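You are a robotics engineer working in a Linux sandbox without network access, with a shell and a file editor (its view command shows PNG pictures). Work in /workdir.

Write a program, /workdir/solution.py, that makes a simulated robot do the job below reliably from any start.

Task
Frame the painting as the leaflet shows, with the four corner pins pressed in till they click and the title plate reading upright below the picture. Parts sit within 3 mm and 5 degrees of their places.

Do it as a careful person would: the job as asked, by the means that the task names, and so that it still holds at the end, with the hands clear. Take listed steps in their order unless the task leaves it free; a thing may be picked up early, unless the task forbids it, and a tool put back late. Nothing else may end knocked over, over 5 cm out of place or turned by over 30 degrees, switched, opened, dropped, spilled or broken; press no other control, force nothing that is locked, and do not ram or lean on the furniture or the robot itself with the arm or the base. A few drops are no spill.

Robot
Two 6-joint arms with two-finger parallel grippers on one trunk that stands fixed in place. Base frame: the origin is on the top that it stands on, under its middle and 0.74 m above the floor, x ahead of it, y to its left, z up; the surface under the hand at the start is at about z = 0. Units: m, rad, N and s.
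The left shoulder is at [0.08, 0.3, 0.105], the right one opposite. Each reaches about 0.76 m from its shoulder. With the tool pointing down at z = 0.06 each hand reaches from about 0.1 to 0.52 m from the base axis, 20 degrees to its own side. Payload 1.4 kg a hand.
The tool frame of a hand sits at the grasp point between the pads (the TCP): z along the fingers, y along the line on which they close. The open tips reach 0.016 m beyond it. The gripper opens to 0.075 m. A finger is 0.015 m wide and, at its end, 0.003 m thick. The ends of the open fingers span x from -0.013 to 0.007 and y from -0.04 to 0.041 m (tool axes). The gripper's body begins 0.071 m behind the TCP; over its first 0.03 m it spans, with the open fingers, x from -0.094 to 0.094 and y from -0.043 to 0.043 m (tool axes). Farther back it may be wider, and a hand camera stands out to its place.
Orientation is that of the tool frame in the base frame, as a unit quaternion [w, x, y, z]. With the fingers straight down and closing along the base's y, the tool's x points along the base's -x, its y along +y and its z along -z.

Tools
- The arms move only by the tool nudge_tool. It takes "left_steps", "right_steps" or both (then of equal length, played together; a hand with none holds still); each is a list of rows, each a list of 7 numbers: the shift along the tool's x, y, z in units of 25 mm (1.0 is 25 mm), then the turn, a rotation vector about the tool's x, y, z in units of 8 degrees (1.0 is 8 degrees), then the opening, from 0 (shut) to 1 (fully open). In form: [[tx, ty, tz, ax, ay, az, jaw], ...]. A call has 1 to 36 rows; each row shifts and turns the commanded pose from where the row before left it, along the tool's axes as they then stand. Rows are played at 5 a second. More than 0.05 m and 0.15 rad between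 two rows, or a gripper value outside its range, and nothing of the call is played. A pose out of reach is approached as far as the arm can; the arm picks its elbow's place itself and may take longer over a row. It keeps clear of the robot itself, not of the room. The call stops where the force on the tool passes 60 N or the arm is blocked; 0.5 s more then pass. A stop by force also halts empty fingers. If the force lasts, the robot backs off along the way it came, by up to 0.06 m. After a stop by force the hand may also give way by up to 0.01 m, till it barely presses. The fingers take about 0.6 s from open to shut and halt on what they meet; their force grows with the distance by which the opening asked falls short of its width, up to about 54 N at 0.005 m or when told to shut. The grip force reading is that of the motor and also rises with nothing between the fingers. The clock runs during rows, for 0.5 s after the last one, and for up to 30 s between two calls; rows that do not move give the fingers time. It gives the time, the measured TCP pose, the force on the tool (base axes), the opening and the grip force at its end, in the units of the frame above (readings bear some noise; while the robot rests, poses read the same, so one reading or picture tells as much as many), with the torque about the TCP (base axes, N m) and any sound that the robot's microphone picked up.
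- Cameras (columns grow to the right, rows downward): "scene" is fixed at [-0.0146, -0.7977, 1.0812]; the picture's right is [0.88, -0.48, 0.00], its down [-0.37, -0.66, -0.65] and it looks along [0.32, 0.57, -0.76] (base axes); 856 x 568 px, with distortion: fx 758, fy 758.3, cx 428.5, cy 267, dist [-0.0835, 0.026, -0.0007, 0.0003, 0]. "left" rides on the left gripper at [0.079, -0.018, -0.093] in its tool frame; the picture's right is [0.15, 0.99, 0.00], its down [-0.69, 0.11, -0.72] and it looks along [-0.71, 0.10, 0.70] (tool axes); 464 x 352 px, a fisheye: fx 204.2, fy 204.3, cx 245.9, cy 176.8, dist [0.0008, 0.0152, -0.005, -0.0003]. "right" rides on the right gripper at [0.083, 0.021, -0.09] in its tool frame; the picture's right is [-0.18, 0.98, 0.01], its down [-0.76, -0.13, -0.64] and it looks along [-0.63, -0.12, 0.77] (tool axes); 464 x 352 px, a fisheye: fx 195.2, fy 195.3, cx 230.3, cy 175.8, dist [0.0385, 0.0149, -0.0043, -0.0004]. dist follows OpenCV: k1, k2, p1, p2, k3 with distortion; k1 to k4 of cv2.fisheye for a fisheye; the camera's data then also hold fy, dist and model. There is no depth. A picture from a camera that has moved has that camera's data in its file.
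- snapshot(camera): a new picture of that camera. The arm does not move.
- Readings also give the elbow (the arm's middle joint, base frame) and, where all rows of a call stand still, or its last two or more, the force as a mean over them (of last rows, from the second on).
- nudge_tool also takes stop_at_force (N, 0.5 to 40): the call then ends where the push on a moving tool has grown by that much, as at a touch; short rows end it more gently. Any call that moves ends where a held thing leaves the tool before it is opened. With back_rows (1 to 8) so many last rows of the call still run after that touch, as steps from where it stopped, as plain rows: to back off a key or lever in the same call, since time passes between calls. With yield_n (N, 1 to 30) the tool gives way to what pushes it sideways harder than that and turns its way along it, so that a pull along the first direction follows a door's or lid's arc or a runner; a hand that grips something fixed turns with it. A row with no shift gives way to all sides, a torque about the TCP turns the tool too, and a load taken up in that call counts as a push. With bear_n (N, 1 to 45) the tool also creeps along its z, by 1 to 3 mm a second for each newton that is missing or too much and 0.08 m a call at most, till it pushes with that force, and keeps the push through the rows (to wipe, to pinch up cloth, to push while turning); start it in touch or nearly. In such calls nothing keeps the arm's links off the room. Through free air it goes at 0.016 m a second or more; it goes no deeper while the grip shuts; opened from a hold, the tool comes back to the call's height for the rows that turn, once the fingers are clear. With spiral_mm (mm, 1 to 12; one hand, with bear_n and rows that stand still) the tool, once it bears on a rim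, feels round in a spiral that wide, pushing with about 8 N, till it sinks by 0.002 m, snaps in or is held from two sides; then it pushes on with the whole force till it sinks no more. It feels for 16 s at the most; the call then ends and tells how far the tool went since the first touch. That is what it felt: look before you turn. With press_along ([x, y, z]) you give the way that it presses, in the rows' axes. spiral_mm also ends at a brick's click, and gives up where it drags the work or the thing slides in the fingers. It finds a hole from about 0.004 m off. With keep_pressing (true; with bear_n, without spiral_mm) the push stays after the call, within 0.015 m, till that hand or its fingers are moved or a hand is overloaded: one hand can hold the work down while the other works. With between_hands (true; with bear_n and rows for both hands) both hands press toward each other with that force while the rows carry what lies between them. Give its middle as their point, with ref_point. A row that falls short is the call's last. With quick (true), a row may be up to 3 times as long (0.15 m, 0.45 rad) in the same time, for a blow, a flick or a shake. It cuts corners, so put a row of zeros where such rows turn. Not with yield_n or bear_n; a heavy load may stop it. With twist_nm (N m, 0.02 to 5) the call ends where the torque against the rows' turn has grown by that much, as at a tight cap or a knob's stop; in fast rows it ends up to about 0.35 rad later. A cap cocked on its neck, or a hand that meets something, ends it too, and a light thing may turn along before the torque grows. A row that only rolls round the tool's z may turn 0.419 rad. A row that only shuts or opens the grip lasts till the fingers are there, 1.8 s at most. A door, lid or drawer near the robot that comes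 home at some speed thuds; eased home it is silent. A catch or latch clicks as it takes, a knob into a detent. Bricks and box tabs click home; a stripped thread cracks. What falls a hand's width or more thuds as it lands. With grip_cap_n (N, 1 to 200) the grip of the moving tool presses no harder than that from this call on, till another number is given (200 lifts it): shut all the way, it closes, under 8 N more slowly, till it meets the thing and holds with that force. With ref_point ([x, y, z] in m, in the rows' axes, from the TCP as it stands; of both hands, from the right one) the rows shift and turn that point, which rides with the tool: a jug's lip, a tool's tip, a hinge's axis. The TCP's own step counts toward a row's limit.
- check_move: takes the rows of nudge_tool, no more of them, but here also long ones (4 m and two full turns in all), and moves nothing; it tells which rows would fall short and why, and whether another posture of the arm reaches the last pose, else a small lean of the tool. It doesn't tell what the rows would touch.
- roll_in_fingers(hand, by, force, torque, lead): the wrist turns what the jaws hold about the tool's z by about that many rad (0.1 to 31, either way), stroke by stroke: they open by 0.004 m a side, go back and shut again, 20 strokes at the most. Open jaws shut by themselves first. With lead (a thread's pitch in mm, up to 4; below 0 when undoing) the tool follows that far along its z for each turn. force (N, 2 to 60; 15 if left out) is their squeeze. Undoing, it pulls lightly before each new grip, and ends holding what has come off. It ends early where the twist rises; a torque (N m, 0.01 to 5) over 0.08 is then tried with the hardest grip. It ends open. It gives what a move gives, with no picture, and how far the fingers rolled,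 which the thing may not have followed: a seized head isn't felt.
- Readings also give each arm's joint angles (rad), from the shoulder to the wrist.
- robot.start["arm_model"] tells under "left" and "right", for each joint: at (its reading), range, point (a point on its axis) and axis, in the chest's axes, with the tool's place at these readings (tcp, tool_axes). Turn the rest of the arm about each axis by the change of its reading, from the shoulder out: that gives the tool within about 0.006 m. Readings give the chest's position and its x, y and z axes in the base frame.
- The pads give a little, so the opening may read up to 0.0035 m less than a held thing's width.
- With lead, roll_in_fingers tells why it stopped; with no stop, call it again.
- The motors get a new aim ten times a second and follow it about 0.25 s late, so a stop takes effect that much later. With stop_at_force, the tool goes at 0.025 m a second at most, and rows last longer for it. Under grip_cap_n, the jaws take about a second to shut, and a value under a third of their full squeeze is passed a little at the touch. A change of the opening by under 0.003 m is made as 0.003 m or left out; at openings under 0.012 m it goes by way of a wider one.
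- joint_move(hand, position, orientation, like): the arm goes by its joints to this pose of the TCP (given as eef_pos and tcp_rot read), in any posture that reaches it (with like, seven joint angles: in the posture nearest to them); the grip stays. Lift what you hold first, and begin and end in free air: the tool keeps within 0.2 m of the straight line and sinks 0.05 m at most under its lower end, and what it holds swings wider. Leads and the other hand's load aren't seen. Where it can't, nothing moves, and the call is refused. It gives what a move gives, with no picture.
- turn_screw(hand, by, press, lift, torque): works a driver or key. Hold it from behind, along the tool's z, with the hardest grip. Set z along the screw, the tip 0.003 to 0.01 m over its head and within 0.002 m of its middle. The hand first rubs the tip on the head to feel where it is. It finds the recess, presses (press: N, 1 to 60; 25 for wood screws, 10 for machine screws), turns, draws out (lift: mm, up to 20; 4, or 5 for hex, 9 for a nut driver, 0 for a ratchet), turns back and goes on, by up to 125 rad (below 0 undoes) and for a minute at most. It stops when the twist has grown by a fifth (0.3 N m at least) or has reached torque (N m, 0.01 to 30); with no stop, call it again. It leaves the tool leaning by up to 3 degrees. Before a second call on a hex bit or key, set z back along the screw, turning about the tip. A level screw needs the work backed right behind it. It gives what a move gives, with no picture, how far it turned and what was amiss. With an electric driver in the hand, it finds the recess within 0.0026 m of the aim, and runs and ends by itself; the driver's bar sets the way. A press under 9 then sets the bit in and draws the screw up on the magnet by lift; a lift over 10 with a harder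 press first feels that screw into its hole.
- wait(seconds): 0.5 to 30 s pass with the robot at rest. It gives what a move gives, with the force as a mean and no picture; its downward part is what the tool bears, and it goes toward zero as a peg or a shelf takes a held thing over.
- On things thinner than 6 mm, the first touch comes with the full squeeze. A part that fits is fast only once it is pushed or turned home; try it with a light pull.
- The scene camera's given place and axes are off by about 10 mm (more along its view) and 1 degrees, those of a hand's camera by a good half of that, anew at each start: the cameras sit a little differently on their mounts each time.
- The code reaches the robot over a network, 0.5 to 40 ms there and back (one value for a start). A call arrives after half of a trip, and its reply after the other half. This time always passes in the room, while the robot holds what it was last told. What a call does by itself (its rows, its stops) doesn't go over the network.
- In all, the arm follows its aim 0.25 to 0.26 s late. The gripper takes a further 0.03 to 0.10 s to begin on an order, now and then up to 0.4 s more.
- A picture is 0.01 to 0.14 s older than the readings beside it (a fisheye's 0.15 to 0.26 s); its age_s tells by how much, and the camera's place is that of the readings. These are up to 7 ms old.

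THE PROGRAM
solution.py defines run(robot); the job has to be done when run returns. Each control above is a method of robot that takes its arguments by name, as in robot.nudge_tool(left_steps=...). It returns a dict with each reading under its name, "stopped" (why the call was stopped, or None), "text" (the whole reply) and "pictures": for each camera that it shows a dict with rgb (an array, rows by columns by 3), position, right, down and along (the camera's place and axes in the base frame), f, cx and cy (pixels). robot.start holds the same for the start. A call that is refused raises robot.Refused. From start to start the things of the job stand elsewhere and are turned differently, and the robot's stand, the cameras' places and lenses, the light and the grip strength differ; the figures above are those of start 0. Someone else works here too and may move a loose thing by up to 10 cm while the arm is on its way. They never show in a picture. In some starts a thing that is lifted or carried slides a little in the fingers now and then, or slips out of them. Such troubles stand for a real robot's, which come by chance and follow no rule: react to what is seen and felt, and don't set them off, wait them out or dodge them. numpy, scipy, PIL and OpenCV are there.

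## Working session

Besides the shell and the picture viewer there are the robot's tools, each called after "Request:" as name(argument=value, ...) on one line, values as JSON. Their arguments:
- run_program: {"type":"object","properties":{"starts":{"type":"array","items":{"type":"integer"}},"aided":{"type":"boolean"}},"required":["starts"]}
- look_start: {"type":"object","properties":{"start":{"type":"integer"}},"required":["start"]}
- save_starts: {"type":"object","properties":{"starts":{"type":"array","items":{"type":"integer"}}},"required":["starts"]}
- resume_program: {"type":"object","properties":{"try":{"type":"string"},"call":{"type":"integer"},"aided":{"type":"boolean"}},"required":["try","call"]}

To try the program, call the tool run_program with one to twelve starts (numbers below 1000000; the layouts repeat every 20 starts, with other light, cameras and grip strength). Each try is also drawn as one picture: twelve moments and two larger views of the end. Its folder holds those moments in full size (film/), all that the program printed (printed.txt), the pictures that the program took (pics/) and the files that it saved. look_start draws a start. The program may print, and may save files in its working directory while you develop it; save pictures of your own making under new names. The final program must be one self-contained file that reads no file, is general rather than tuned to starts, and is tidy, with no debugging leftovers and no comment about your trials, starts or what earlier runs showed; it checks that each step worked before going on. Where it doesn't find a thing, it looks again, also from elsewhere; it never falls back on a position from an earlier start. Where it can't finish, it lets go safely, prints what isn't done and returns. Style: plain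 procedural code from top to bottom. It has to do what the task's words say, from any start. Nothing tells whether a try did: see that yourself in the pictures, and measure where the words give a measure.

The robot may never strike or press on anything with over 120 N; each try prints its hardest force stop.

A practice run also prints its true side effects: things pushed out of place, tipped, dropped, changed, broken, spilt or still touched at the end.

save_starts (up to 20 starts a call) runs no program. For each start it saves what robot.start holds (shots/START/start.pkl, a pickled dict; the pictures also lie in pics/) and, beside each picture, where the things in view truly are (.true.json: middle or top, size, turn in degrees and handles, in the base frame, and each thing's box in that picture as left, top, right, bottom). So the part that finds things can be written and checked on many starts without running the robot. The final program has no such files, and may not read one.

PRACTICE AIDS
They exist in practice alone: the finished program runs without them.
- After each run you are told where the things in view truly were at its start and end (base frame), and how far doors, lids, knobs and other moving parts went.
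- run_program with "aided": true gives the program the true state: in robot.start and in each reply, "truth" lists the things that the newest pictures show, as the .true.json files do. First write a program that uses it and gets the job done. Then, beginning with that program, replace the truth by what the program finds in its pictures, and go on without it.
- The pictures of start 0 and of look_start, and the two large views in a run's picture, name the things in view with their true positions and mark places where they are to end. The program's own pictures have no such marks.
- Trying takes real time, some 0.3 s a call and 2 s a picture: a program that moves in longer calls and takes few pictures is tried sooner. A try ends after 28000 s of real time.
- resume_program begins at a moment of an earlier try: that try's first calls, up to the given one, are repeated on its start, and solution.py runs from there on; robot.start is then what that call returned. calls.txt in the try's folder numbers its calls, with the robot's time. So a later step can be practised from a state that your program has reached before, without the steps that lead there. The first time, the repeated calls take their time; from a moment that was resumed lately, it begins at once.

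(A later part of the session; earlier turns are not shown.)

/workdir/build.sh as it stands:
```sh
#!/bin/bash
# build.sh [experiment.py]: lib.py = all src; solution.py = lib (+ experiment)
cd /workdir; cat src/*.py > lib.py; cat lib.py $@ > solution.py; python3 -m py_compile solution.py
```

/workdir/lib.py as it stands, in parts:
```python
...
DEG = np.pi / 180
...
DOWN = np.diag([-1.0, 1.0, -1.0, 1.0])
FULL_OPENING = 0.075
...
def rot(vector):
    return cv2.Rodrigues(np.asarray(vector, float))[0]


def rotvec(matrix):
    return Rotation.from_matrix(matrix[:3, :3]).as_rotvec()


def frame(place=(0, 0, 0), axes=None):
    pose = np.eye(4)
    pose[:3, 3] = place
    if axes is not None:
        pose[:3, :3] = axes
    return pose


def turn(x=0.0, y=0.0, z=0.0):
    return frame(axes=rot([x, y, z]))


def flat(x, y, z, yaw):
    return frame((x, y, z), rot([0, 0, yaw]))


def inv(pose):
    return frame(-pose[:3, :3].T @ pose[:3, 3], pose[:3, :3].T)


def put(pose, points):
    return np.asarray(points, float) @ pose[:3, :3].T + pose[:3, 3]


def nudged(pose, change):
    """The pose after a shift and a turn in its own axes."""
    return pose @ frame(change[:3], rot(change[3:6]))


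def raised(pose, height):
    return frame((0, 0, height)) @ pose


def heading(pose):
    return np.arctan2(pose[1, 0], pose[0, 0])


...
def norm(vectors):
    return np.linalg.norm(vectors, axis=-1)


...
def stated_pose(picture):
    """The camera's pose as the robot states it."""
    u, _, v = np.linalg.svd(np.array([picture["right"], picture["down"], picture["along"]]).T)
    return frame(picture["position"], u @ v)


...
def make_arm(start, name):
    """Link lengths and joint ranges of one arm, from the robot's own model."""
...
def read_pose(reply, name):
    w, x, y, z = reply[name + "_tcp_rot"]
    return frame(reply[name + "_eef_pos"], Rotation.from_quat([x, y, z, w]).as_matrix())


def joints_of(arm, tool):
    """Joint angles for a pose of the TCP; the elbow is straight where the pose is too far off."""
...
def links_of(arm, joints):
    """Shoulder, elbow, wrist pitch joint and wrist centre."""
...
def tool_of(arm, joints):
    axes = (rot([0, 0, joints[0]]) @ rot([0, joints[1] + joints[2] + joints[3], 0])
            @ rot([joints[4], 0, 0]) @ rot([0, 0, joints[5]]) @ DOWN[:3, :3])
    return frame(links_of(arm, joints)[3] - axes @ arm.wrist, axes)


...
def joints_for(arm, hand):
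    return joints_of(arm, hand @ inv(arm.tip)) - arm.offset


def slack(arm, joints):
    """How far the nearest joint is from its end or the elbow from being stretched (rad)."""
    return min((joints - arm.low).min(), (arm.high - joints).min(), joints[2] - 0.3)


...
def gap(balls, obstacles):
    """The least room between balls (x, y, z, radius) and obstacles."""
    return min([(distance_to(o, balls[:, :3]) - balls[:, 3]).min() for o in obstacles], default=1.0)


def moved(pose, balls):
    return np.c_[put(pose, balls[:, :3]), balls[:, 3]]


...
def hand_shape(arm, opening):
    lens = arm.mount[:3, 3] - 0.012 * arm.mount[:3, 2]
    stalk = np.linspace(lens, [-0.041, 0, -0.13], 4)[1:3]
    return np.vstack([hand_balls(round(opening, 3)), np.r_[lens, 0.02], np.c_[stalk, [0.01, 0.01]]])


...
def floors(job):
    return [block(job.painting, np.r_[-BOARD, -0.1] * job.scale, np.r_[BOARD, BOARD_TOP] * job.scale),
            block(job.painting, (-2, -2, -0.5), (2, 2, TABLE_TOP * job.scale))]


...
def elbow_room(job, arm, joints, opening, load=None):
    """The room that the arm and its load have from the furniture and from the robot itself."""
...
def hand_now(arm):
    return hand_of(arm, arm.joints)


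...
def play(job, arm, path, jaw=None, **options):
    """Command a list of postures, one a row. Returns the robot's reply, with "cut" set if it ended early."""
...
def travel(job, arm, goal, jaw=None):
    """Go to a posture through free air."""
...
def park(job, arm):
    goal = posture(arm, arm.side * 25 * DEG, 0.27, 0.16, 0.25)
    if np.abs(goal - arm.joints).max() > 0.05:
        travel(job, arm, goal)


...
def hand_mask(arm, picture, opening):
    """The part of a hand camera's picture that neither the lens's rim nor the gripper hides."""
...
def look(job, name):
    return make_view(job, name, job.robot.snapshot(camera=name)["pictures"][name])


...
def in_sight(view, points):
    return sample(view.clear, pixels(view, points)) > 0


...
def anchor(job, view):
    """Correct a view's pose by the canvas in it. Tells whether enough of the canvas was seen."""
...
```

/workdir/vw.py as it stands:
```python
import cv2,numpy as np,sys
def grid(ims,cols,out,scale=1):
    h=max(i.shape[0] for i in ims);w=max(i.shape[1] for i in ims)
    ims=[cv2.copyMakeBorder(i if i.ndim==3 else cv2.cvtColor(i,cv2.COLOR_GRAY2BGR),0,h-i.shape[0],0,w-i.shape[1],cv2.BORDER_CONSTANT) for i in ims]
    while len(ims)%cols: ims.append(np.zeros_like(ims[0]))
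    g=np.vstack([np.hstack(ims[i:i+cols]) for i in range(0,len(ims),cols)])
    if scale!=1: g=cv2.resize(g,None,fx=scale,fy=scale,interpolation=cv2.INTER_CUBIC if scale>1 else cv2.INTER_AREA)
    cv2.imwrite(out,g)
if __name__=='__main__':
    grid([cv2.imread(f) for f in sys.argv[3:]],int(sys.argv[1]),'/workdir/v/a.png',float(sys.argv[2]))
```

View /workdir/v/a.png

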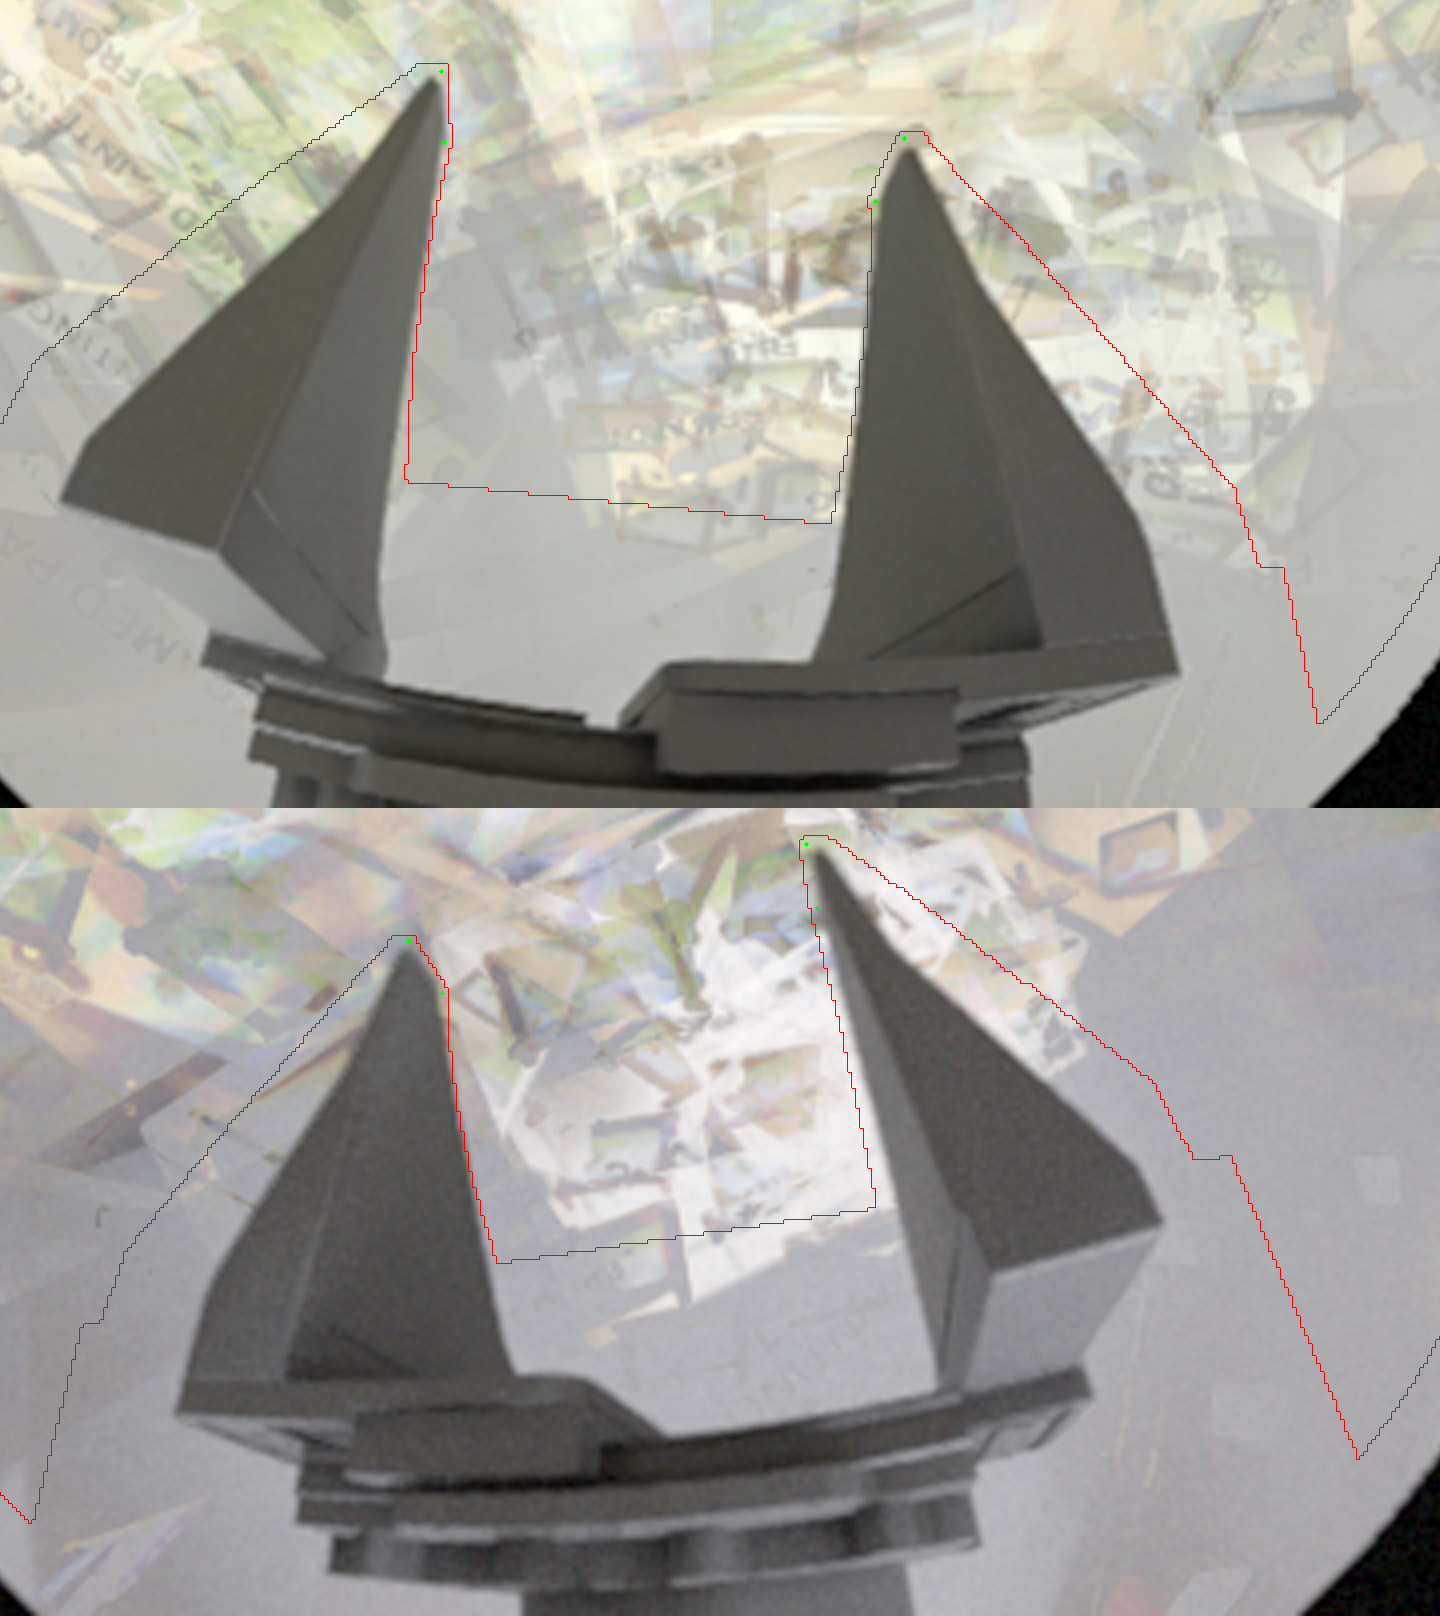

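```bash
cd /workdir && cat > ex/common.py <<'EOF'


import pickle, time, traceback
np.set_printoptions(precision=4, suppress=True, linewidth=200)
OUT = open("out.txt", "w")
def say(*a):
    print(*a, file=OUT, flush=True)
def save(job, name, extra=None):
    r = job.robot; job.robot = None
    pickle.dump((job, extra), open(name, "wb"))
    job.robot = r
def load(robot, path):
    job, extra = pickle.load(open(path, "rb"))
    job.robot = robot
    return job, extra
def slim(view):
    v = SimpleNamespace(**vars(view)); v.rgb = None; v.log = None
    return v
def run(robot):
    try:
        main(robot)
    except Exception:
        say(traceback.format_exc())
EOF
cat > ex/fing.py <<'EOF'

def main(robot):
    job, _ = load(robot, "/workdir/runs/009_start8/job.pkl")
    L, R = job.arms
    park(job, R)
    # repeatability
    for place, lean in (((-0.13, -0.1, 0.05), 0.0), ((-0.13, 0.1, 0.06), 0.9)):
        p = put(job.painting, place)
        bearing = math.atan2(*(p - L.base)[1::-1])
        goal = flat(*p, bearing) @ turn(y=-lean) @ DOWN
        if lean: goal = flat(*p, bearing) @ turn(y=-lean) @ DOWN
        q = joints_for(L, goal); qa = joints_for(L, raised(goal, 0.012))
        say("slack", slack(L, q), q / DEG)
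        back = np.where(qa - q >= -1e-6, 1, -1) * np.maximum(np.abs(qa - q), np.array([.7, .7, .7, 1.2, 1.2, 1.2]) * DEG)
        travel(job, L, q + back)
        bias = np.zeros(6)
        for it in range(5):
            play(job, L, [q + bias + back * t for t in (1, 1, 0.6, 0.3, 0.1, 0, 0)])
            off = hand_now(L)[:3, 3] - goal[:3, 3]
            v = look(job, "left"); ok = anchor(job, v)
            say(it, "err mm", off * 1000, "joints", (L.joints - q) / DEG, "seen", ((v.pose @ inv(L.mount))[:3, 3] - goal[:3, 3]) * 1000, v.agree)
            bias += q - L.joints
        bias -= q - L.joints
        for k in range(1, 6):
            play(job, L, [joints_for(L, raised(goal, -0.0015 * k)) + bias])
            v = look(job, "left"); ok = anchor(job, v)
            say(" down", k, (hand_now(L)[:3, 3] - goal[:3, 3]) * 1000, "seen", ((v.pose @ inv(L.mount))[:3, 3] - goal[:3, 3]) * 1000, v.agree)
    # fingers seen by the other camera
    p = put(job.painting, (-0.02, -0.02, 0.035))
    hand = flat(*p, -40 * DEG) @ turn(y=-0.3) @ DOWN
    travel(job, L, joints_for(L, hand), FULL_OPENING)
    own = look(job, "left"); say(anchor(job, own), own.agree)
    rng = np.random.default_rng(1)
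    opts = []
    pic = robot.snapshot(camera="right")["pictures"]["right"]
    blank = SimpleNamespace(picture=pic, clear=cv2.erode(hand_mask(R, pic, FULL_OPENING), np.ones((21, 21)), borderValue=0))
    tips = put(hand, [[0, .04, 0], [0, -.04, 0], [0, 0.04, -.04], [0, -0.04, -.04]])
    for _ in range(20000):
        place = p + rng.uniform([-0.2, -0.3, 0.0], [0.2, 0.1, 0.12])
        bearing = math.atan2(*(place - R.base)[1::-1])
        lean, side, roll = rng.uniform([-0.3, -0.9, -2], [1.0, 0.9, 2])
        h = flat(*place, bearing) @ turn(y=-lean) @ turn(x=side) @ turn(z=roll) @ DOWN
        j = joints_for(R, h)
        if slack(R, j) < 0.08: continue
        blank.pose = h @ R.mount
        d = norm(blank.pose[:3, 3] - p)
        if d > 0.17 or not in_sight(blank, tips).all(): continue
        if gap(moved(h, hand_shape(R, 0.075)), floors(job)) < 0.04 or elbow_room(job, R, j, 0.075) < 0.01: continue
        opts.append((j, blank.pose[:3, 3]))
    say(len(opts))
    P = np.array([o[1] for o in opts]); ch = [norm(P - p).argmin()]
    while len(ch) < 7: ch.append(cdist(P, P[ch]).min(1).argmax())
    views = []
    for i in ch:
        try:
            travel(job, R, opts[i][0])
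        except Trouble as t:
            say(t); continue
        v = look(job, "right"); say(anchor(job, v), v.agree); views.append(slim(v))
    save(job, "fing.pkl", (slim(own), views))
EOF
./build.sh ex/common.py ex/fing.py
```

```text
(no output)
```

Request:
resume_program(try="009_start8", call=43)

```text
start 8: the program ran to its end; ended at 120 s after 46 calls; force stops 0; side effects: none; picture: runs/010_start8/film.png
truly, at the start (base frame, m): drilled frame rail middle [0.438, 0.261, 0.007], turned 166.0 degrees; long frame rail middle [0.42, 0.204, 0.007], turned 174.0 degrees; short frame rail middle [0.379, -0.212, 0.007], turned 174.0 degrees; short frame rail middle [0.404, -0.303, 0.007], turned -177.0 degrees; title plate middle [0.505, 0.346, 0.006], turned 128.0 degrees; corner pin middle [0.28, -0.405, 0.006], turned -50.0 degrees; corner pin middle [0.456, -0.178, 0.006], turned 10.0 degrees; corner pin middle [0.207, -0.231, 0.003], turned 48.0 degrees; corner pin middle [0.422, -0.474, 0.003], turned -77.0 degrees; framing board middle [0.399, -0.009, 0.011], turned -96.0 degrees; mounted painting middle [0.399, -0.009, 0.005], turned -96.0 degrees; framing leaflet middle [0.661, -0.035, 0.119], turned -96.0 degrees
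truly, at the end (base frame, m): drilled frame rail middle [0.438, 0.261, 0.007], turned 166.0 degrees; long frame rail middle [0.42, 0.204, 0.007], turned 174.0 degrees; short frame rail middle [0.379, -0.212, 0.007], turned 174.0 degrees; short frame rail middle [0.404, -0.303, 0.007], turned -177.0 degrees; title plate middle [0.505, 0.346, 0.006], turned 128.0 degrees; corner pin middle [0.28, -0.405, 0.006], turned -50.0 degrees; corner pin middle [0.456, -0.178, 0.006], turned 10.0 degrees; corner pin middle [0.207, -0.231, 0.003], turned 48.0 degrees; corner pin middle [0.42, -0.474, 0.003], turned -77.0 degrees; mounted painting middle [0.399, -0.009, 0.005], turned -96.0 degrees; framing board middle [0.399, -0.009, 0.011], turned -96.0 degrees; framing leaflet middle [0.661, -0.035, 0.119], turned -96.0 degrees
```

```bash
cd /workdir && for R in $(ls -d runs/* | tail -1); do echo $R; cat $R/out.txt; tail -1 $R/calls.txt; done
```

```text
runs/010_start8
slack 0.3936741735902818 [ -34.6404   17.2883   82.0763 -100.7916    0.8638   -1.912 ]
0 err mm [-0.9821  1.555   2.409 ] joints [ 0.1582 -0.146  -0.3081  0.7614  0.1905  0.8552] seen [1.1579 2.3938 4.6588] 87
1 err mm [-0.0382 -0.6132  0.7524] joints [-0.2062 -0.13   -0.0315 -0.0067  0.2076  0.1276] seen [2.5633 0.1709 2.7261] 76
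2 err mm [ 1.4507  0.3404 -1.2323] joints [ 0.0696  0.3167 -0.1266 -0.1444  0.1325 -0.3629] seen [3.981  1.0711 0.8168] 73
3 err mm [-0.7751  1.6062 -2.0854] joints [ 0.2254 -0.048   0.5806 -0.3318 -0.1518 -0.2967] seen [2.1101 2.3442 0.3763] 77
4 err mm [ 0.9818 -1.5845  1.764 ] joints [-0.0463  0.0351 -0.4985  0.1976 -0.1233  0.2252] seen [ 3.4762 -0.8274  3.8996] 71
 down 1 [ 0.7638 -2.0698  0.177 ] seen [ 3.3546 -0.951   3.0892] 82
 down 2 [ 0.8403 -1.6683 -0.9223] seen [ 3.3996 -1.1367  1.7378] 70
 down 3 [ 0.6261 -1.5684 -2.4202] seen [ 3.3454 -1.0632 -0.168 ] 79
 down 4 [-0.6976 -1.4901 -5.0132] seen [ 3.4191 -1.053  -1.755 ] 79
 down 5 [-0.3646 -1.6837 -5.2259] seen [ 2.4234 -0.9237 -3.1991] 78
slack 1.0922010713371306 [ -23.4451   14.0554   98.6551 -165.7036    0.8126   -1.8822]
0 err mm [-0.4526  2.0144 -0.9709] joints [ 0.0464  0.1683 -0.5245  1.1018  0.5803  0.6758] seen [1.0933 3.3406 1.4209] 56
1 err mm [-0.7508  0.0155  1.3741] joints [-0.0909 -0.3896  0.3872 -0.3048  0.1898  0.1079] seen [0.5301 1.5577 3.8488] 50
2 err mm [ 0.9682  0.6597 -0.298 ] joints [ 0.2126  0.281  -0.4984  0.5036 -0.2766 -0.0281] seen [ 0.9682  0.6597 -0.298 ] 22
3 err mm [-1.3259 -1.2745 -0.3423] joints [-0.1272 -0.1667  0.3733 -0.3075 -0.2211 -0.1487] seen [ 0.5034 -0.1275  1.8658] 54
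4 err mm [1.0851 0.6636 0.2573] joints [ 0.1286  0.0506  0.019  -0.2676 -0.0551 -0.113 ] seen [2.8007 2.3821 2.794 ] 48
 down 1 [ 1.067   0.8652 -1.1394] seen [3.0083 2.3124 1.639 ] 48
 down 2 [ 1.4271  1.1171 -3.0665] seen [ 1.4271  1.1171 -3.0665] 17
 down 3 [ 1.5711  0.393  -3.1397] seen [ 3.2751  1.728  -0.5714] 45
 down 4 [ 1.4688 -0.2081 -5.1407] seen [ 1.4688 -0.2081 -5.1407] 10
 down 5 [ 0.7209  0.319  -8.059 ] seen [ 0.7209  0.319  -8.059 ] 14
True 302
4
the right arm has no free way
the right arm has no free way
the right arm has no free way
the right arm has no free way
the right arm has no free way
the right arm has no free way
the right arm has no free way
89 119.7 s snapshot
```

```bash
cd /workdir && cat ex/fine.py; ls runs/005_start8 runs/007_start8 runs/008_start2; head -c 5000 runs/007_start8/out.txt; head -c 3000 runs/008_start2/out.txt
```

```text
def run(robot):
    import pickle
    np.set_printoptions(precision=2,suppress=True,linewidth=200)
    out=open('out.txt','w');rng=np.random.default_rng(0)
    arm=make_arm(robot.start,'right');log=[]
    def play(qs,**k):
        rows=[]
        for q in qs:
            T=tool_of(arm,q);d=inv(arm.aim)@T;arm.aim=T
            rows.append([float(x) for x in(*d[:3,3]/.025,*rotvec(d)/DEG/8,.3)])
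        r=robot.nudge_tool(right_steps=rows,**k);return read_pose(r,'right')
    q0=joints_of(arm,flat(.36,-.1,.1,.3)@turn(y=-.2)@DOWN);q=joints_of(arm,arm.aim)
    play(np.linspace(q,q0,10)[1:]);q=q0
    def rep(tag,M,q): print(tag,(joints_of(arm,M)-q)/DEG,(M-tool_of(arm,q))[:3,3]*1e3,file=out,flush=True)
    # single joint staircase
    for j in range(6):
        o=[]
        for a in [.25,.5,.75,1,1.25,1.5,1.75,2,2,2,1.75,1.5,1.25,1,.75,.5,.25,0,0,0]:
            qq=q0.copy();qq[j]+=a*DEG;o.append((joints_of(arm,play([qq]))-q0)[j]/DEG)
        print('j',j,np.array(o),file=out)
    for mode in ('rest','dither1','dither.5','slow'):
        for i in range(5):
            g=q0+rng.uniform(-1,1,6)*3*DEG
            path=list(np.linspace(q,g,4)[1:]);q=g
            if mode=='rest': path+=[g]*10
            if mode=='slow': path=[g+(path[0]-g)*.65**k for k in range(12)]+[g]
            if mode[0]=='d': path+=[g+(-1)**k*(1-k/10)*float(mode[6:])*np.array([.5,.5,.5,1,1,1])*DEG for k in range(11)]
            rep(mode,play(path),g)
runs/005_start8:
calls.txt
film
film.png
log.pkl
out.txt
pics
printed.txt
solution.py

runs/007_start8:
calls.txt
film
film.png
log.pkl
out.txt
pics
printed.txt
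solution.py

runs/008_start2:
calls.txt
film
film.png
out.txt
pics
printed.txt
solution.py
right 7 1.9 [ 0.4337 -0.1783  0.0645] [1.7 2.8 0.5] [ 0.44 -0.1   0.61] [-7.8, -2.0, -1.6] 0.038 0.2 None 
right 7 3.9 [ 0.4339 -0.1782  0.0225] [-1.3  0.4  2.9] [0.32 0.36 0.27] [-0.9, 0.8, 1.8] 0.038 0.0 None 
right 4 5.6 [ 0.4339 -0.1782  0.0225] [-2.8 -0.4 -0.5] [0.2  0.36 0.16] [4.2, 0.4, -0.4] 0.0 45.8 None 
right 3 6.9 [ 0.4336 -0.1783  0.0845] [ 1.   0.2 -2.3] [ 0.43 -0.33  0.16] [-2.5, -0.2, -2.7] 0.0 45.4 None 
left 8 9.0 [0.3624 0.0781 0.0638] [-4.4  1.2  0.3] [-0.58  0.72 -0.76] [-4.6, 2.6, -1.8] 0.075 0.0 None 
right 12 11.9 [ 0.3101 -0.0239  0.0947] [-3.  -2.  -3.1] [-0.71  0.85 -0.36] [3.8, 3.3, 0.4] 0.0 45.4 None 
right 3 13.1 [0.3015 0.0165 0.0932] [-2.9 -1.5  0.3] [-0.45  0.6   0.91] [0.8, 0.3, 3.0] 0.0 45.5 None 
right 3 14.2 [0.3026 0.0378 0.0919] [-2.5 -3.1 -1.1] [-0.87  0.45  0.18] [0.4, -0.9, 3.0] 0.0 45.1 None 
right 8 16.3 [0.3029 0.0487 0.0927] [ 0.2 -1.6 -2.2] [-0.79 -0.2  -0.16] [0.2, 1.3, 2.5] 0.0 45.3 None 
right 7 18.3 [0.3041 0.0497 0.0926] [-0.2 -1.2 -2.9] [-0.82 -0.19 -0.06] [-0.6, 0.0, 2.8] 0.0 45.3 None 
right 2 19.2 [0.304  0.0596 0.1076] [-2.9 -1.2 -0.1] [ 0.33 -0.53  0.32] [0.6, -0.6, -2.8] 0.0 45.3 None 
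right 10 22.2 [ 0.3878 -0.102   0.0843] [-17.1  90.4  37.7] [26.62  6.33 -3.43] [2.8, 4.7, 4.7] 0.0 45.2 stopped in row 10 (right hand): the arm was blocked (hand on the other arm); the commanded pose is now the measured one {'stops so far': 1, 'stopped in row 10 (right hand)': 'the arm was blocked (hand on the other arm); the commanded pose is now the measured one'}
right 5 23.1 [ 0.3684 -0.0532  0.0361] [ 0.3 46.3 75.3] [25.23  5.24 -2.89] [-2.2, 1.8, 14.6] 0.0 45.0 None {'right hand out of reach, approached as far as the arm can': 'row 2 (row 2: the arm would meet the other arm; short by 0.017 m and 0.087 rad)', 'stops so far': 1}
right 4 24.8 [ 0.3687 -0.0069  0.1114] [ 1.3 -8.1 -8.2] [-3.29 -0.56 -0.26] [1.1, 2.9, 10.2] 0.0454 2.8 None {'the left forearm leant on something, up to 7 N': '', 'stops so far': 1}
right 4 25.5 [ 0.3681 -0.0534  0.0841] [ 1.9 38.4 19.1] [21.97  4.54 -3.17] [0.8, 2.9, 10.4] 0.0454 2.6 None {'right hand out of reach, approached as far as the arm can': 'row 1 (row 1: the arm would meet the other arm; short by 0.014 m and 0.105 rad)', 'stops so far': 1}
right 7 27.4 [ 0.3879 -0.213   0.0742] [  1.5 -18.2   5.5] [-5.21  0.29 -0.04] [5.0, 0.7, 1.0] 0.0448 0.0 None {'stops so far': 1}
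right 8 29.6 [ 0.3882 -0.213   0.0232] [ -0.6 -21.9  11.1] [-5.8  -0.13  0.32] [-0.5, 0.7, 2.0] 0.045 0.2 None {'stops so far': 1}
right 4 31.3 [ 0.3876 -0.2349  0.0343] [ 2.1  0.  -1.9] [ 0.21 -0.35  0.13] [1.2, 0.8, 2.0] 0.0 41.2 None {'stops so far': 1}
right 2 32.2 [ 0.3878 -0.213   0.0842] [ 7.5 -2.4 -4.3] [-0.6  -1.68  0.69] [0.2, 0.3, -1.7] 0.0 41.4 None {'stops so far': 1}
right 14 35.1 [ 0.2896 -0.077   0.104 ] [ 24.2 -32.1  -9.9] [ -0.49  -0.85 -20.99] [1.6, 1.4, -1.1] 0.0 41.7 None {'right hand out of reach, approached as far as the arm can': 'row 11 (row 11: the arm would meet the other arm; short by 0.013 m and 0.122 rad)', 'stops so far': 1}
right 4 35.9 [ 0.2897 -0.0473  0.1092] [ 24.4 -61.9 -14.5] [ -0.23  -0.76 -20.83] [3.0, 3.9, 0.4] 0.0 42.0 None {'right hand out of reach, approached as far as the arm can': 'row 1 (row 1: the arm would meet the other arm; short by 0.023 m and 0.122 rad)', 'stops so far': 1}
right 8 36.6 [ 0.2933 -0.0469  0.1116] [ 20.8 -62.3 -16.9] [ 10.45  38.67 -21.62] [2.3, 3.2, 0.7] 0.0 41.2 None {'right hand out of reach, approached as far as the arm can': 'row 1 (row 1: the arm would meet the other arm; short by 0.009 m and 0.122 rad)', 'stops so far': 1}
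right 13 37.3 [ 0.2961 -0.0419  0.11  ] [ 18.  -67.3 -15.3] [ 20.96  77.89 -20.59] [3.5, 2.8, 0.4] 0.0 41.9 None {'right hand out of reach, approached as far as the arm can': 'row 1 (row 1: the arm would meet the other arm; short by 0.005 m and 0.122 rad)', 'stops so far': 1}
right 13 38.0 [ 0.2813 -0.0424  0.1109] [ 32.8 -66.8 -16.2] [ 20.98  78.03 -20.61] [3.5, 3.5, -0.4] 0.0 41.6 None {'right hand out of reach, approached as far as the arm can': 'row 1 (row 1: the arm would meet the other arm; short by 0.008 m and 0.122 rad)', 'stops so far': 1}
j 0 [ 0.23  0.25  0.69  0.91  1.1   1.33  1.59  1.83  1.83  1.83  1.6   1.43  1.21  0.93  0.67  0.46  0.32 -0.07 -0.06 -0.06]
j 1 [-0.04  0.01  0.75  0.64  0.76  1.47  1.4   1.9   1.9   1.9   1.87  1.88  1.88  1.2   1.13  0.8   0.77  0.11  0.1   0.1 ]
j 2 [ 0.1   0.51  0.71  1.06  1.36  1.58  1.8   1.97  1.97  1.97  1.97  1.82  1.4   0.55  0.58  0.26  0.17 -0.45 -0.36 -0.36]
j 3 [0.02 0.18 0.15 0.69 0.68 1.04 1.4  1.39 1.39 1.39 1.32 1.57 1.34 1.49 1.19 1.05 1.16 0.68 0.69 0.69]
j 4 [0.13 0.26 0.24 0.77 0.82 0.86 1.39 1.38 1.54 1.54 1.5  1.51 1.35 1.36 1.37 1.32 0.74 0.65 0.38 0.38]
j 5 [0.23 0.23 0.26 0.19 0.61 0.9  0.9  1.39 1.52 1.52 1.48 1.43 1.45 1.45 1.44 0.98 1.02 0.62 0.51 0.51]
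rest [-0.17  0.12  0.3   0.36 -0.34 -0.46] [-1.19 -2.93 -2.5 ]
rest [ 0.04 -0.25  0.17 -0.55 -0.32  0.57] [ 1.81 -0.1   0.54]
rest [-0.14  0.01  0.13  0.21 -0.29 -0.45] [-0.26 -1.92 -0.75]
rest [-0.1  -0.25  0.17  0.45  0.42 -0.46] [-2.69 -0.6   0.61]
rest [-0.13 -0.2   0.01 -0.39  0.12 -0.17] [1.57 0.74 0.95]
dither1 [-0.02  0.04  0.16  0.18  0.24  0.31] [-1.42 -0.53 -0.96]
dither1 [ 0.01  0.04 -0.21  0.15  0.    0.29] [0.3  0.03 0.68]
dither1 [-0.09  0.27 -0.38 -0.03  0.28 -0.15] [1.28 1.31 0.1 ]
dither1 [-0.1   0.04  0.02  0.15 -0.01  0.26] [-0.24 -1.15 -0.3 ]
dither1 [-0.14  0.06 -0.08 -0.17  0.22  0.31] [1.09 0.15 0.03]
dither.5 [-0.07 -0.18  0.42  0.04 -0.07 -0.37] [-1.38 -1.35 -0.91]
dither.5 [-0.04 -0.04  0.03  0.2  -0.22 -0.37] [-0.43 -1.02  0.08]
dither.5 [ 0.1   0.08  0.01 -0.04 -0.28 -0.36] [ 0.09  0.18 -0.51]
dither.5 [-0.06  0.15  0.   -0.16  0.25  0.38] [ 0.43  0.38 -0.88]
dither.5 [ 0.05  0.14 -0.08  0.17  0.32  0.29] [-0.94  0.61 -0.43]
slow [ 0.09 -0.06 -0.05  0.41 -0.42 -0.39] [-0.95 -1.17  0.58]
slow [ 0.23 -0.01  0.02  0.09  0.3   0.35] [-1.51  1.42  0.08]
slow [ 0.12  0.05  0.18  0.16  0.27 -0.68] [-2.3   0.88 -1.11]
slow [ 0.25  0.22  0.01  0.25 -0.51  0.72] [-1.   -1.02 -1.5 ]
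slow [ 0.06  0.06  0.36 -0.12 -0.37  0.27] [-0.52 -1.43 -2.01]
```

```bash
cd /workdir && grep -l cal2 *.py; cat t6.py | head -60; python3 -c "
import pickle
c=pickle.load(open('runs/004_start8/cal2.pkl','rb'));print(type(c),len(c));print([type(x) for x in c] if isinstance(c,(list,tuple)) and len(c)<10 else list(c.keys())[:10] if isinstance(c,dict) else c[0])
l=pickle.load(open('runs/004_start8/log.pkl','rb'));print(len(l));print(l[0] if not isinstance(l[0],dict) else l[0].keys())
" | cut -c1-1500
```

```text
t3.py
t4.py
t5.py
t7.py
from trk import *
import pickle,sys
from vw import grid
np.set_printoptions(precision=2)
ims=[]
for run in sys.argv[1:]:
  log=pickle.load(open(f'runs/{run}/log.pkl','rb'))
  for h in('left','right'):
    pics=[l for l in log if l[0]=='pic' and l[1]==h][-6:-1]
    obs=[]
    for l in pics:
        pic=l[2];M=inv(tool_pose(l[3],h))@cam_pose(pic);w=l[3][h+'_opening']
        for sg in((-1,1) if w>.005 else (0,)):
            y=sg*(w/2+.0015)
            F=frame(np.array([[0,1,0],[.7071,0,.7071],[.7071,0,-.7071]]).T,[.004,y,.016])
            o=ortho(pic,inv(M)@F,(-.012,.012),(-.018,.012),.0002)
            if w>.07 or sg==0: ims.append(o[...,::-1].copy())
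            g=o.max(2).astype(np.float32);th=(np.percentile(g,4)+np.median(g[:50]))/2
            n,lab=cv2.connectedComponents(np.uint8(g<th));r=lab[-1,30:90];k=np.bincount(r[r>0]).argmax()
            ys,xs=np.where(lab==k);t=ys.min();x=xs[ys<t+8].mean()
            obs.append((y,project(pic,put(inv(M)@F,[-.012+x*.0002,.012-t*.0002,0]))))
    def res(x): return np.r_[np.concatenate([project(pic,put(inv(M)@frame(rot([0,0,np.radians(x[3])]),x[:3]/1e3),[0,y,0]))-u for y,u in obs])]
    r=least_squares(res,[4,0,16,0],loss='soft_l1');print(run,h,r.x,r.fun.std(),[l[3][h+'_opening'] for l in pics])
grid(ims,9,'v/a.png',1.5)
<class 'dict'> 7
['tex', 'rgb', 's', 'P', 'Ts', 'obs', 'X']
269
('start', {'stopped': None, 'text': 'time_s: 0.0\nleft_eef_pos: [0.4, 0.296, 0.1301]\nleft_tcp_rot: [0.005, -0.005, 1.0, -0.005]\nleft_wrist_force: [-1.4, 0.2, 0.9]\nleft_moment: [0.0, 0.02, 0.02]\nleft_opening: 0.075\nleft_gripper_force: 0.0\nleft_joint angles: [0.003, 0.433, 0.0, 1.274, 1.426, 1.56, 0.014]\nleft_elbow: [0.191, 0.2989, 0.3449]\nright_eef_pos: [0.3995, -0.297, 0.1305]\nright_tcp_rot: [0.004, 0.003, 1.0, 0.003]\nright_wrist_force: [-2.6, -0.5, -0.6]\nright_moment: [-0.01, 0.01, -0.03]\nright_opening: 0.075\nright_gripper_force: 0.0\nright_joint angles: [0.005, 0.433, 0.0, 1.272, 1.428, 1.566, 0.01]\nright_elbow: [0.1907, -0.299, 0.345]\nchest position: [-0.0001, -0.0, 0.1051]\nchest axes: [[1.0, 0.0, 0.0], [0.0, 1.0, 0.0], [0.0, 0.0, 1.0]]', 'time_s': 0.0, 'left_eef_pos': [0.4, 0.296, 0.1301], 'left_tcp_rot': [0.005, -0.005, 1.0, -0.005], 'left_wrist_force': [-1.4, 0.2, 0.9], 'left_moment': [0.0, 0.02, 0.02], 'left_opening': 0.075, 'left_gripper_force': 0.0, 'left_joint angles': [0.003, 0.433, 0.0, 1.274, 1.426, 1.56, 0.014], 'left_elbow': [0.191, 0.2989, 0.3449], 'right_eef_pos':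 [0.3995, -0.297, 0.1305], 'right_tcp_rot': [0.004, 0.003, 1.0, 0.003], 'right_wrist_force': [-2.6, -0.5, -0.6], 'right_moment': [-0.01, 0.01, -0.03], 'right_opening': 0.075, 'right_gripper_force': 0.0, 'right_joint angles': [0.005, 0.433, 0.0, 1.272, 1.428, 1.566, 0.01], 'right_elbow': [0.1907, -0.299, 0.345], 'chest position': [-0.0001, -0.0, 0.1051], 'chest axes': [[1.0, 0.0, 0.0],
        [115, 117, 123],
        [113, 115, 121],
        ...,
        [ 89,  90,  89],
        [ 94,  93,  93],
        [ 95,  91,  95]],

       [[111, 113, 119],
        [113, 114, 120],
        [110, 113, 117],
        ...,
        [ 91,  90,  90],
        [ 90,  89,  91],
        [ 91,  89,  93]],

       [[111, 112, 119],
        [113, 113, 121],
        [113, 114, 120],
        ...,
        [ 92,  88,  91],
        [ 91,  89,  92],
        [ 91,  89,  89]],

       ...,

       [[ 44,  39,  36],
        [ 44,  40,  34],
        [ 43,  39,  34],
        ...,
        [160, 164, 168],
        [162, 165, 171],
        [161, 162, 169]],

       [[ 45,  40,  36],
        [ 43,  39,  34],
        [ 43,  38,  33],
        ...,
        [160, 164, 167],
        [161, 164, 169],
        [163, 164, 170]],

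       [[ 45,  41,  35],
        [ 44,  40,  35],
        [ 44,  40,  35],
        ...,
        [160, 164, 168],
        [162, 164, 170],
        [160, 162, 168]]], shape=(568, 856, 3), dtype=uint8)}, 'right': {'position': array([ 0.3158, -0.2742,  0.2206]), 'right': array([0.2637, 0.9631, 0.0537]), 'down': array([ 0.7239, -0.2344,  0.649 ]), 'along': array([ 0.6375, -0.1323, -0.759 ]), 'f': 190.1, 'cx': 226.4, 'cy': 176.6, 'fy': 190.2, 'dist': array([ 0.0618,  0.0265, -0.009 , -0.0001]), 'model': 'fisheye', 'age_s': 0.243, 'rgb': array([[[2, 5, 2],
        [3, 7, 5],
        [2, 3, 0],
        ...,
        [1, 3, 3],
        [2, 2, 4],
        [3, 3, 7]],

       [[0, 0, 0],
        [1, 0, 0],
        [3, 3, 1],
        ...,
        [0, 3, 2],
        [1, 3, 4],
        [0, 0, 0]],

       [[0, 0, 0],
        [1, 0, 0],
        [4, 3, 2],
        ...,
        [0, 0, 0],
        [0, 1, 0],
        [0, 0, 0]],

       ...,

       [[2, 2, 1],
        [3, 3, 3],
        [2, 1, 2],
        ...,
        [0, 0, 0],
        [0, 0, 1],
        [0, 0, 1]],

       [[0, 0, 0],
        [0, 0, 1],
        [0, 0, 0],
        ...,
        [0, 0, 0],
        [4, 0, 3],
        [3, 0, 3]],

       [[0, 0, 0],
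        [0, 0, 0],
        [0, 0, 0],
        ...,
        [0, 0, 1],
        [1, 1, 3],
        [0, 0, 0]]], shape=(352, 464, 3), dtype=uint8)}, 'left': {'position': array([0.3156, 0.2845, 0.2181]), 'right': array([-0.1532,  0.9868, -0.0518]), 'down': array([0.7437, 0.1497, 0.6516]), 'along': array([ 0.6506,  0.0613, -0.7569]), 'f': 196.2, 'cx': 227.4, 'cy': 182.4, 'fy': 196.3, 'dist': array([ 0.0207,  0.0234, -0.0037,  0.0001]), 'model': 'fisheye', 'age_s': 0.199, 'rgb': array([[[1, 2, 2],
        [0, 0, 0],
        [0, 0, 0],
        ...,
        [0, 0, 1],
        [0, 0, 0],
        [0, 0, 0]],

       [[0, 0, 0],
        [0, 0, 0],
        [0, 0, 0],
        ...,
        [1, 1, 2],
        [0, 0, 0],
        [0, 0, 0]],

       [[0, 0, 0],
        [1, 1, 1],
        [1, 1, 1],
        ...,
        [0, 1, 2],
        [0, 0, 0],
        [0, 0, 0]],

       ...,

       [[0, 0, 2],
        [0, 0, 0],
        [0, 0, 2],
        ...,
        [1, 2, 1],
        [1, 0, 0],
        [1, 1, 0]],

       [[1, 2, 2],
        [0, 0, 1],
        [0, 0, 0],
        ...,
        [0, 1, 2],
        [1, 2, 1],
        [0, 2, 0]],

       [[1, 0, 0],
        [0, 0, 2],
        [1, 0, 2],
        ...,
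        [0, 0, 1],
        [3, 3, 3],
        [1, 3, 1]]], shape=(352, 464, 3), dtype=uint8)}}, 'arm_model': {'left': {'at': [0.00401, 0.43337, 0.0, 1.27392, 1.42558, 1.56015, 0.01466], 'range': [[-2.58309, 3.01942], [-1.53589, 2.05949], [0.0, 0.0], [0.03491, 3.05433], [-1.53589, 1.53589], [0.03491, 3.10669], [-2.05949, 2.05949]], 'point': [[0.06, 0.3, -0.0409], [0.08, 0.2999, 0.0], [0.08, 0.2999, 0.0], [0.1909, 0.2995, 0.2396], [0.4418, 0.2985, 0.2657], [0.4819, 0.2983, 0.1921], [0.4427, 0.2981, 0.1564]], 'axis': [[0.0, 0.0, -1.0], [0.004, 1.0, 0.0], [0.0, 0.0, 0.0], [0.004, 1.0, 0.0], [0.004, 1.0, 0.0], [1.0, -0.004, 0.0086], [-0.0086, 0.0107, 0.9999]], 'slides': [False, False, False, False, False, False, False], 'tcp': [0.3998, 0.2962, 0.0251], 'tool_axes': [[-0.9999, -0.0107, -0.0085], [-0.0106, 0.9999, -0.0108], [0.0086, -0.0107, -0.9999]]}, 'right': {'at': [0.00436, 0.43337, 0.0, 1.27252, 1.42838, 1.56504, 0.01047], 'range': [[-2.58309, 3.01942], [-1.53589, 2.05949], [0.0, 0.0], [0.03491, 3.05433], [-1.53589, 1.53589], [0.03491, 3.10669], [-2.05949, 2.05949]], 'point': [[0.06, -0.3, -0.0409], [0.08, -0.2999, 0.0], [0.08, -0.2999, 0.0], [0.1909, -0.2994, 0.2396], [0.4417, -0.2983, 0.2661], [0.4818, -0.2981, 0.1924], [0.4425, -0.2981, 0.1568]], 'axis': [[0.0, 0.0, 1.0], [-0.0044, 1.0, 0.0], [0.0, 0.0, 0.0], [-0.0044, 1.0, 0.0], [-0.0044, 1.0, 0.0], [-1.0, -0.0044, -0.0073], [0.0073, 0.0058, -1.0]], 'slides': [False, False, False, False, False, False, False], 'tcp': [0.3995, -0.2971, 0.0255], 'tool_axes': [[-1
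```

```bash
cd /workdir && cat > t10.py <<'EOF'
import pickle,sys
from lib import *
from scipy.optimize import least_squares
np.set_printoptions(precision=2,suppress=True,linewidth=220)
for run in ('004_start8','004_start2','004_start6'):
    log=pickle.load(open(f'runs/{run}/log.pkl','rb'));c=pickle.load(open(f'runs/{run}/cal2.pkl','rb'))
    start=log[0][1];arms={n:make_arm(start,n) for n in('left','right')}
    tr=[t for t in start['truth'] if 'paint' in t['name']][0];bd=[t for t in start['truth'] if 'board' in t['name']][0]
    pics=[l for l in log if l[0]=='pic' and l[1]!='scene']
    Ts=c['Ts']; items=Ts.items() if isinstance(Ts,dict) else enumerate(Ts)
    D=[]
    for i,T in items:
        if T is None: continue
        l=pics[i];a=arms[l[1]];tool=read_pose(l[3],l[1])
        D.append((a,joints_of(a,tool),inv(tool)@stated_pose(l[2]),T))
    P0=flat(*tr['centre'][:2],tr['foot_top_z'][1],tr['yaw']*DEG)
    # orientation convention
    a,q,M,T=D[0]; e1=norm((tool_of(a,q)@M-P0@T)[:3,3]); e2=norm((tool_of(a,q)@M-P0@inv(T))[:3,3])
    if e2<e1: D=[(a,q,M,inv(T)) for a,q,M,T in D]
    print(run,len(D),tr['centre'],tr['yaw'],tr['foot_top_z'],bd['size'],c['s'])
    for mode in ('plain','base','gain','sag'):
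        def res(x):
            P=flat(*(P0[:3,3]+x[:3]/1e3),heading(P0)+x[3]*DEG);o=[]
            for a,q,M,T in D:
                k=5 if a.name=='left' else 23
                y=x[k:k+18];qq=q+y[:6]*DEG
                if mode=='gain': qq=qq+y[12:18]*DEG*(q-[0,.5,1.3,-1.8,0,0])
                if mode=='sag':
                    L=links_of(a,q);r=norm((L-a.base)[:,:2]);qq=qq+np.r_[0,y[12]*(r[1]+r[3])*2,y[13]*(r[3]-r[1])*3,y[14]*np.sin(q[1:4].sum()),0,0]*DEG
                C=nudged(tool_of(a,qq)@M,np.r_[y[6:9]/1e3,y[9:12]*DEG])
                if mode=='base': C=frame(a.base)@frame(y[12:15]/1e3,rot(np.r_[y[15:17],0]*DEG))@frame(-a.base)@C
                off=inv(C)@P@frame(T[:3,3]*(1+x[4]/100),T[:3,:3])
                o.append(np.r_[off[:3,3]*1e3,rotvec(off)/DEG*4])
            return np.r_[np.concatenate(o),x*0.01]
        r=least_squares(res,np.zeros(41))
        print('  ',mode,'rms',r.fun[:-41].reshape(-1,6).std(0),'P',r.x[:5],'\n      L',r.x[5:23],'\n      R',r.x[23:])
EOF
python3 t10.py 2>&1 | cut -c1-200
```

```text
004_start8 132 [0.399, -0.009, 0.005] -96.0 [-0.001, 0.011] [0.818, 0.307, 0.032] 0.9646226415094339
   plain rms [1.02 1.24 1.11 0.89 1.13 0.9 ] P [ 2.77 11.61  1.31  1.92 -2.9 ] 
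      L [  2.28   0.54   0.01   1.07  -0.85 -37.28 -80.26  10.48  22.68  -2.42  25.81 -30.     0.    -0.    -0.     0.     0.     0.  ] 
      R [  1.32   0.16  -0.12  -3.01  -0.02 -14.58 -31.87   2.16  -0.67   0.38  10.9  -11.54   0.     0.     0.     0.     0.     0.  ]
   base rms [0.67 0.65 0.82 0.73 0.92 0.73] P [ 0.39  5.51  0.66  1.29 -2.82] 
      L [  1.6    0.76  -0.07   1.27  -1.74 -11.78 -28.04  -4.35   6.88  -1.43   9.4  -10.93   3.28  -0.47  -2.2    0.53  -0.94   0.  ] 
      R [  0.85   0.48   0.39  -3.38   0.7  -14.95 -32.26   2.08   0.23   0.3   10.79 -11.44  -3.7   -5.01   1.34  -0.52  -0.89   0.  ]
   gain rms [0.88 1.15 1.14 0.9  0.99 0.83] P [ 1.19 10.98  2.63  1.83 -2.93] 
      L [  2.23   0.35  -0.26   1.42  -0.81 -19.46 -44.7   -2.54  10.72  -1.71  14.2  -16.58   0.2   -0.11  -0.26  -0.66  -0.16  -0.18] 
      R [  1.22  -0.27   0.02  -2.8   -0.1  -10.01 -21.46  -1.01  -1.72   0.18   7.84  -7.94   0.31   0.35  -0.21  -0.63   0.26  -0.14]
   sag rms [0.97 1.18 1.1  0.87 1.08 0.89] P [ 2.22 10.77  2.45  1.81 -3.05] 
      L [  2.16   0.41  -2.24   1.33  -0.82 -21.55 -49.01  -1.37  12.12  -1.79  15.52 -18.14   0.11   2.3   -0.41   0.     0.     0.  ] 
      R [  1.3   -0.6    0.35  -3.04  -0.06  -6.16 -12.61  -2.22  -2.58  -0.06   5.41  -5.05   0.46  -0.46  -0.65   0.     0.     0.  ]
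004_start2 132 [0.392, -0.001, 0.009] -96.0 [0.003, 0.015] [0.815, 0.306, 0.031] 0.9610849056603773
   plain rms [0.81 0.87 1.26 0.78 1.   0.86] P [ 8.88  6.68  0.33  0.51 -2.74] 
      L [ 0.77  0.47 -0.36 -1.6  -0.6   5.38 18.96 -0.59 -6.82  0.29 -5.23  5.99  0.   -0.   -0.   -0.   -0.   -0.  ] 
      R [ 0.81  0.21  0.05 -3.17 -1.6   8.53 34.12  5.5  -2.96 -0.07 -7.29  9.75  0.    0.    0.    0.    0.    0.  ]
   base rms [0.66 0.64 1.08 0.7  0.92 0.77] P [ 4.89  3.27  0.78  0.17 -2.83] 
      L [ 0.49  0.19 -0.57 -1.2  -1.2  -5.29 -6.51 -4.17 -8.1  -0.67  1.67 -2.32 -0.55 -1.22 -2.62  0.57 -0.37 -0.  ] 
      R [ 0.4   0.3   0.52 -3.48 -0.98 -6.63 -0.25  3.25 -3.82 -0.02  1.83 -2.1  -4.48 -2.12  1.9  -0.33 -0.66  0.  ]
   gain rms [0.79 0.86 1.2  0.74 0.83 0.79] P [ 8.61  5.74  0.58  0.44 -2.78] 
      L [ 0.6   0.6  -0.76 -1.38 -0.6  12.83 36.15  3.84 -4.31  0.97 -9.96 11.68 -0.06 -0.03  0.06 -0.34 -0.59 -0.17] 
      R [ 0.71  0.04  0.1  -3.09 -1.59 -1.84 10.54  2.87 -4.07 -0.07 -0.98  1.54  0.04  0.2  -0.19 -0.63 -0.22 -0.12]
   sag rms [0.81 0.87 1.24 0.75 0.94 0.86] P [ 8.71  5.87  0.55  0.44 -2.78] 
      L [ 0.67  0.68 -0.86 -1.61 -0.59  5.12 18.34 -0.95 -6.67  0.26 -5.07  5.77 -0.13  0.37 -0.42  0.   -0.   -0.  ] 
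      R [ 0.76 -0.26 -0.65 -3.25 -1.59 -0.23 14.15  3.39 -4.24 -0.06 -1.97  2.82  0.32  1.02 -0.34  0.    0.    0.  ]
004_start6 132 [0.394, -0.005, 0.002] -84.0 [-0.005, 0.008] [0.847, 0.318, 0.033] 0.9988207547169812
   plain rms [0.81 0.79 0.77 0.83 0.95 0.83] P [ 5.17 -6.49  0.49 -1.6  -2.76] 
      L [ -1.47   0.04   0.02  -4.24   0.52 -25.27 -58.57   9.4   -3.05   1.57  18.89 -20.15  -0.     0.     0.     0.     0.    -0.  ] 
      R [ -2.24   0.26   0.09   0.12   1.21 -31.35 -57.63  12.15  20.24  -0.5   21.58 -21.66   0.     0.     0.     0.     0.     0.  ]
   base rms [0.71 0.64 0.7  0.77 0.94 0.76] P [ 2.8  -3.28  0.24 -1.3  -2.75] 
      L [ -1.19  -0.24   0.14  -4.5    0.19 -16.52 -40.23   3.43  -6.29   0.94  13.12 -13.84  -3.67   2.6    1.39   0.56   0.03   0.  ] 
      R [ -1.92  -0.09   0.09   0.26   1.7  -30.89 -56.52  12.28  19.51  -0.47  21.09 -21.22   0.63   0.58  -1.74  -0.56  -0.19   0.  ]
   gain rms [0.75 0.73 0.76 0.73 0.81 0.71] P [ 4.57 -7.65  1.   -1.71 -2.78] 
      L [ -1.64   0.1   -0.44  -3.92   0.56  -7.66 -20.54  -1.17  -7.17   0.24   7.04  -7.22  -0.01   0.24   0.13  -0.61  -0.62  -0.19] 
      R [ -2.42  -0.06   0.25   0.18   1.22 -19.08 -33.85   2.49  10.93  -0.33  12.95 -12.87   0.14  -0.08  -0.36  -0.65  -0.26  -0.13]
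   sag rms [0.78 0.78 0.76 0.78 0.91 0.83] P [ 5.04 -6.61  0.93 -1.62 -2.84] 
      L [ -1.49  -0.07  -0.5   -4.28   0.53 -18.   -43.23   4.16  -5.6    1.02  13.99 -14.8    0.06   0.51  -0.58  -0.     0.    -0.  ] 
      R [ -2.24   0.    -0.8    0.11   1.23 -28.1  -51.64   8.95  17.91  -0.47  19.28 -19.35   0.18   0.95  -0.67   0.     0.     0.  ]
```

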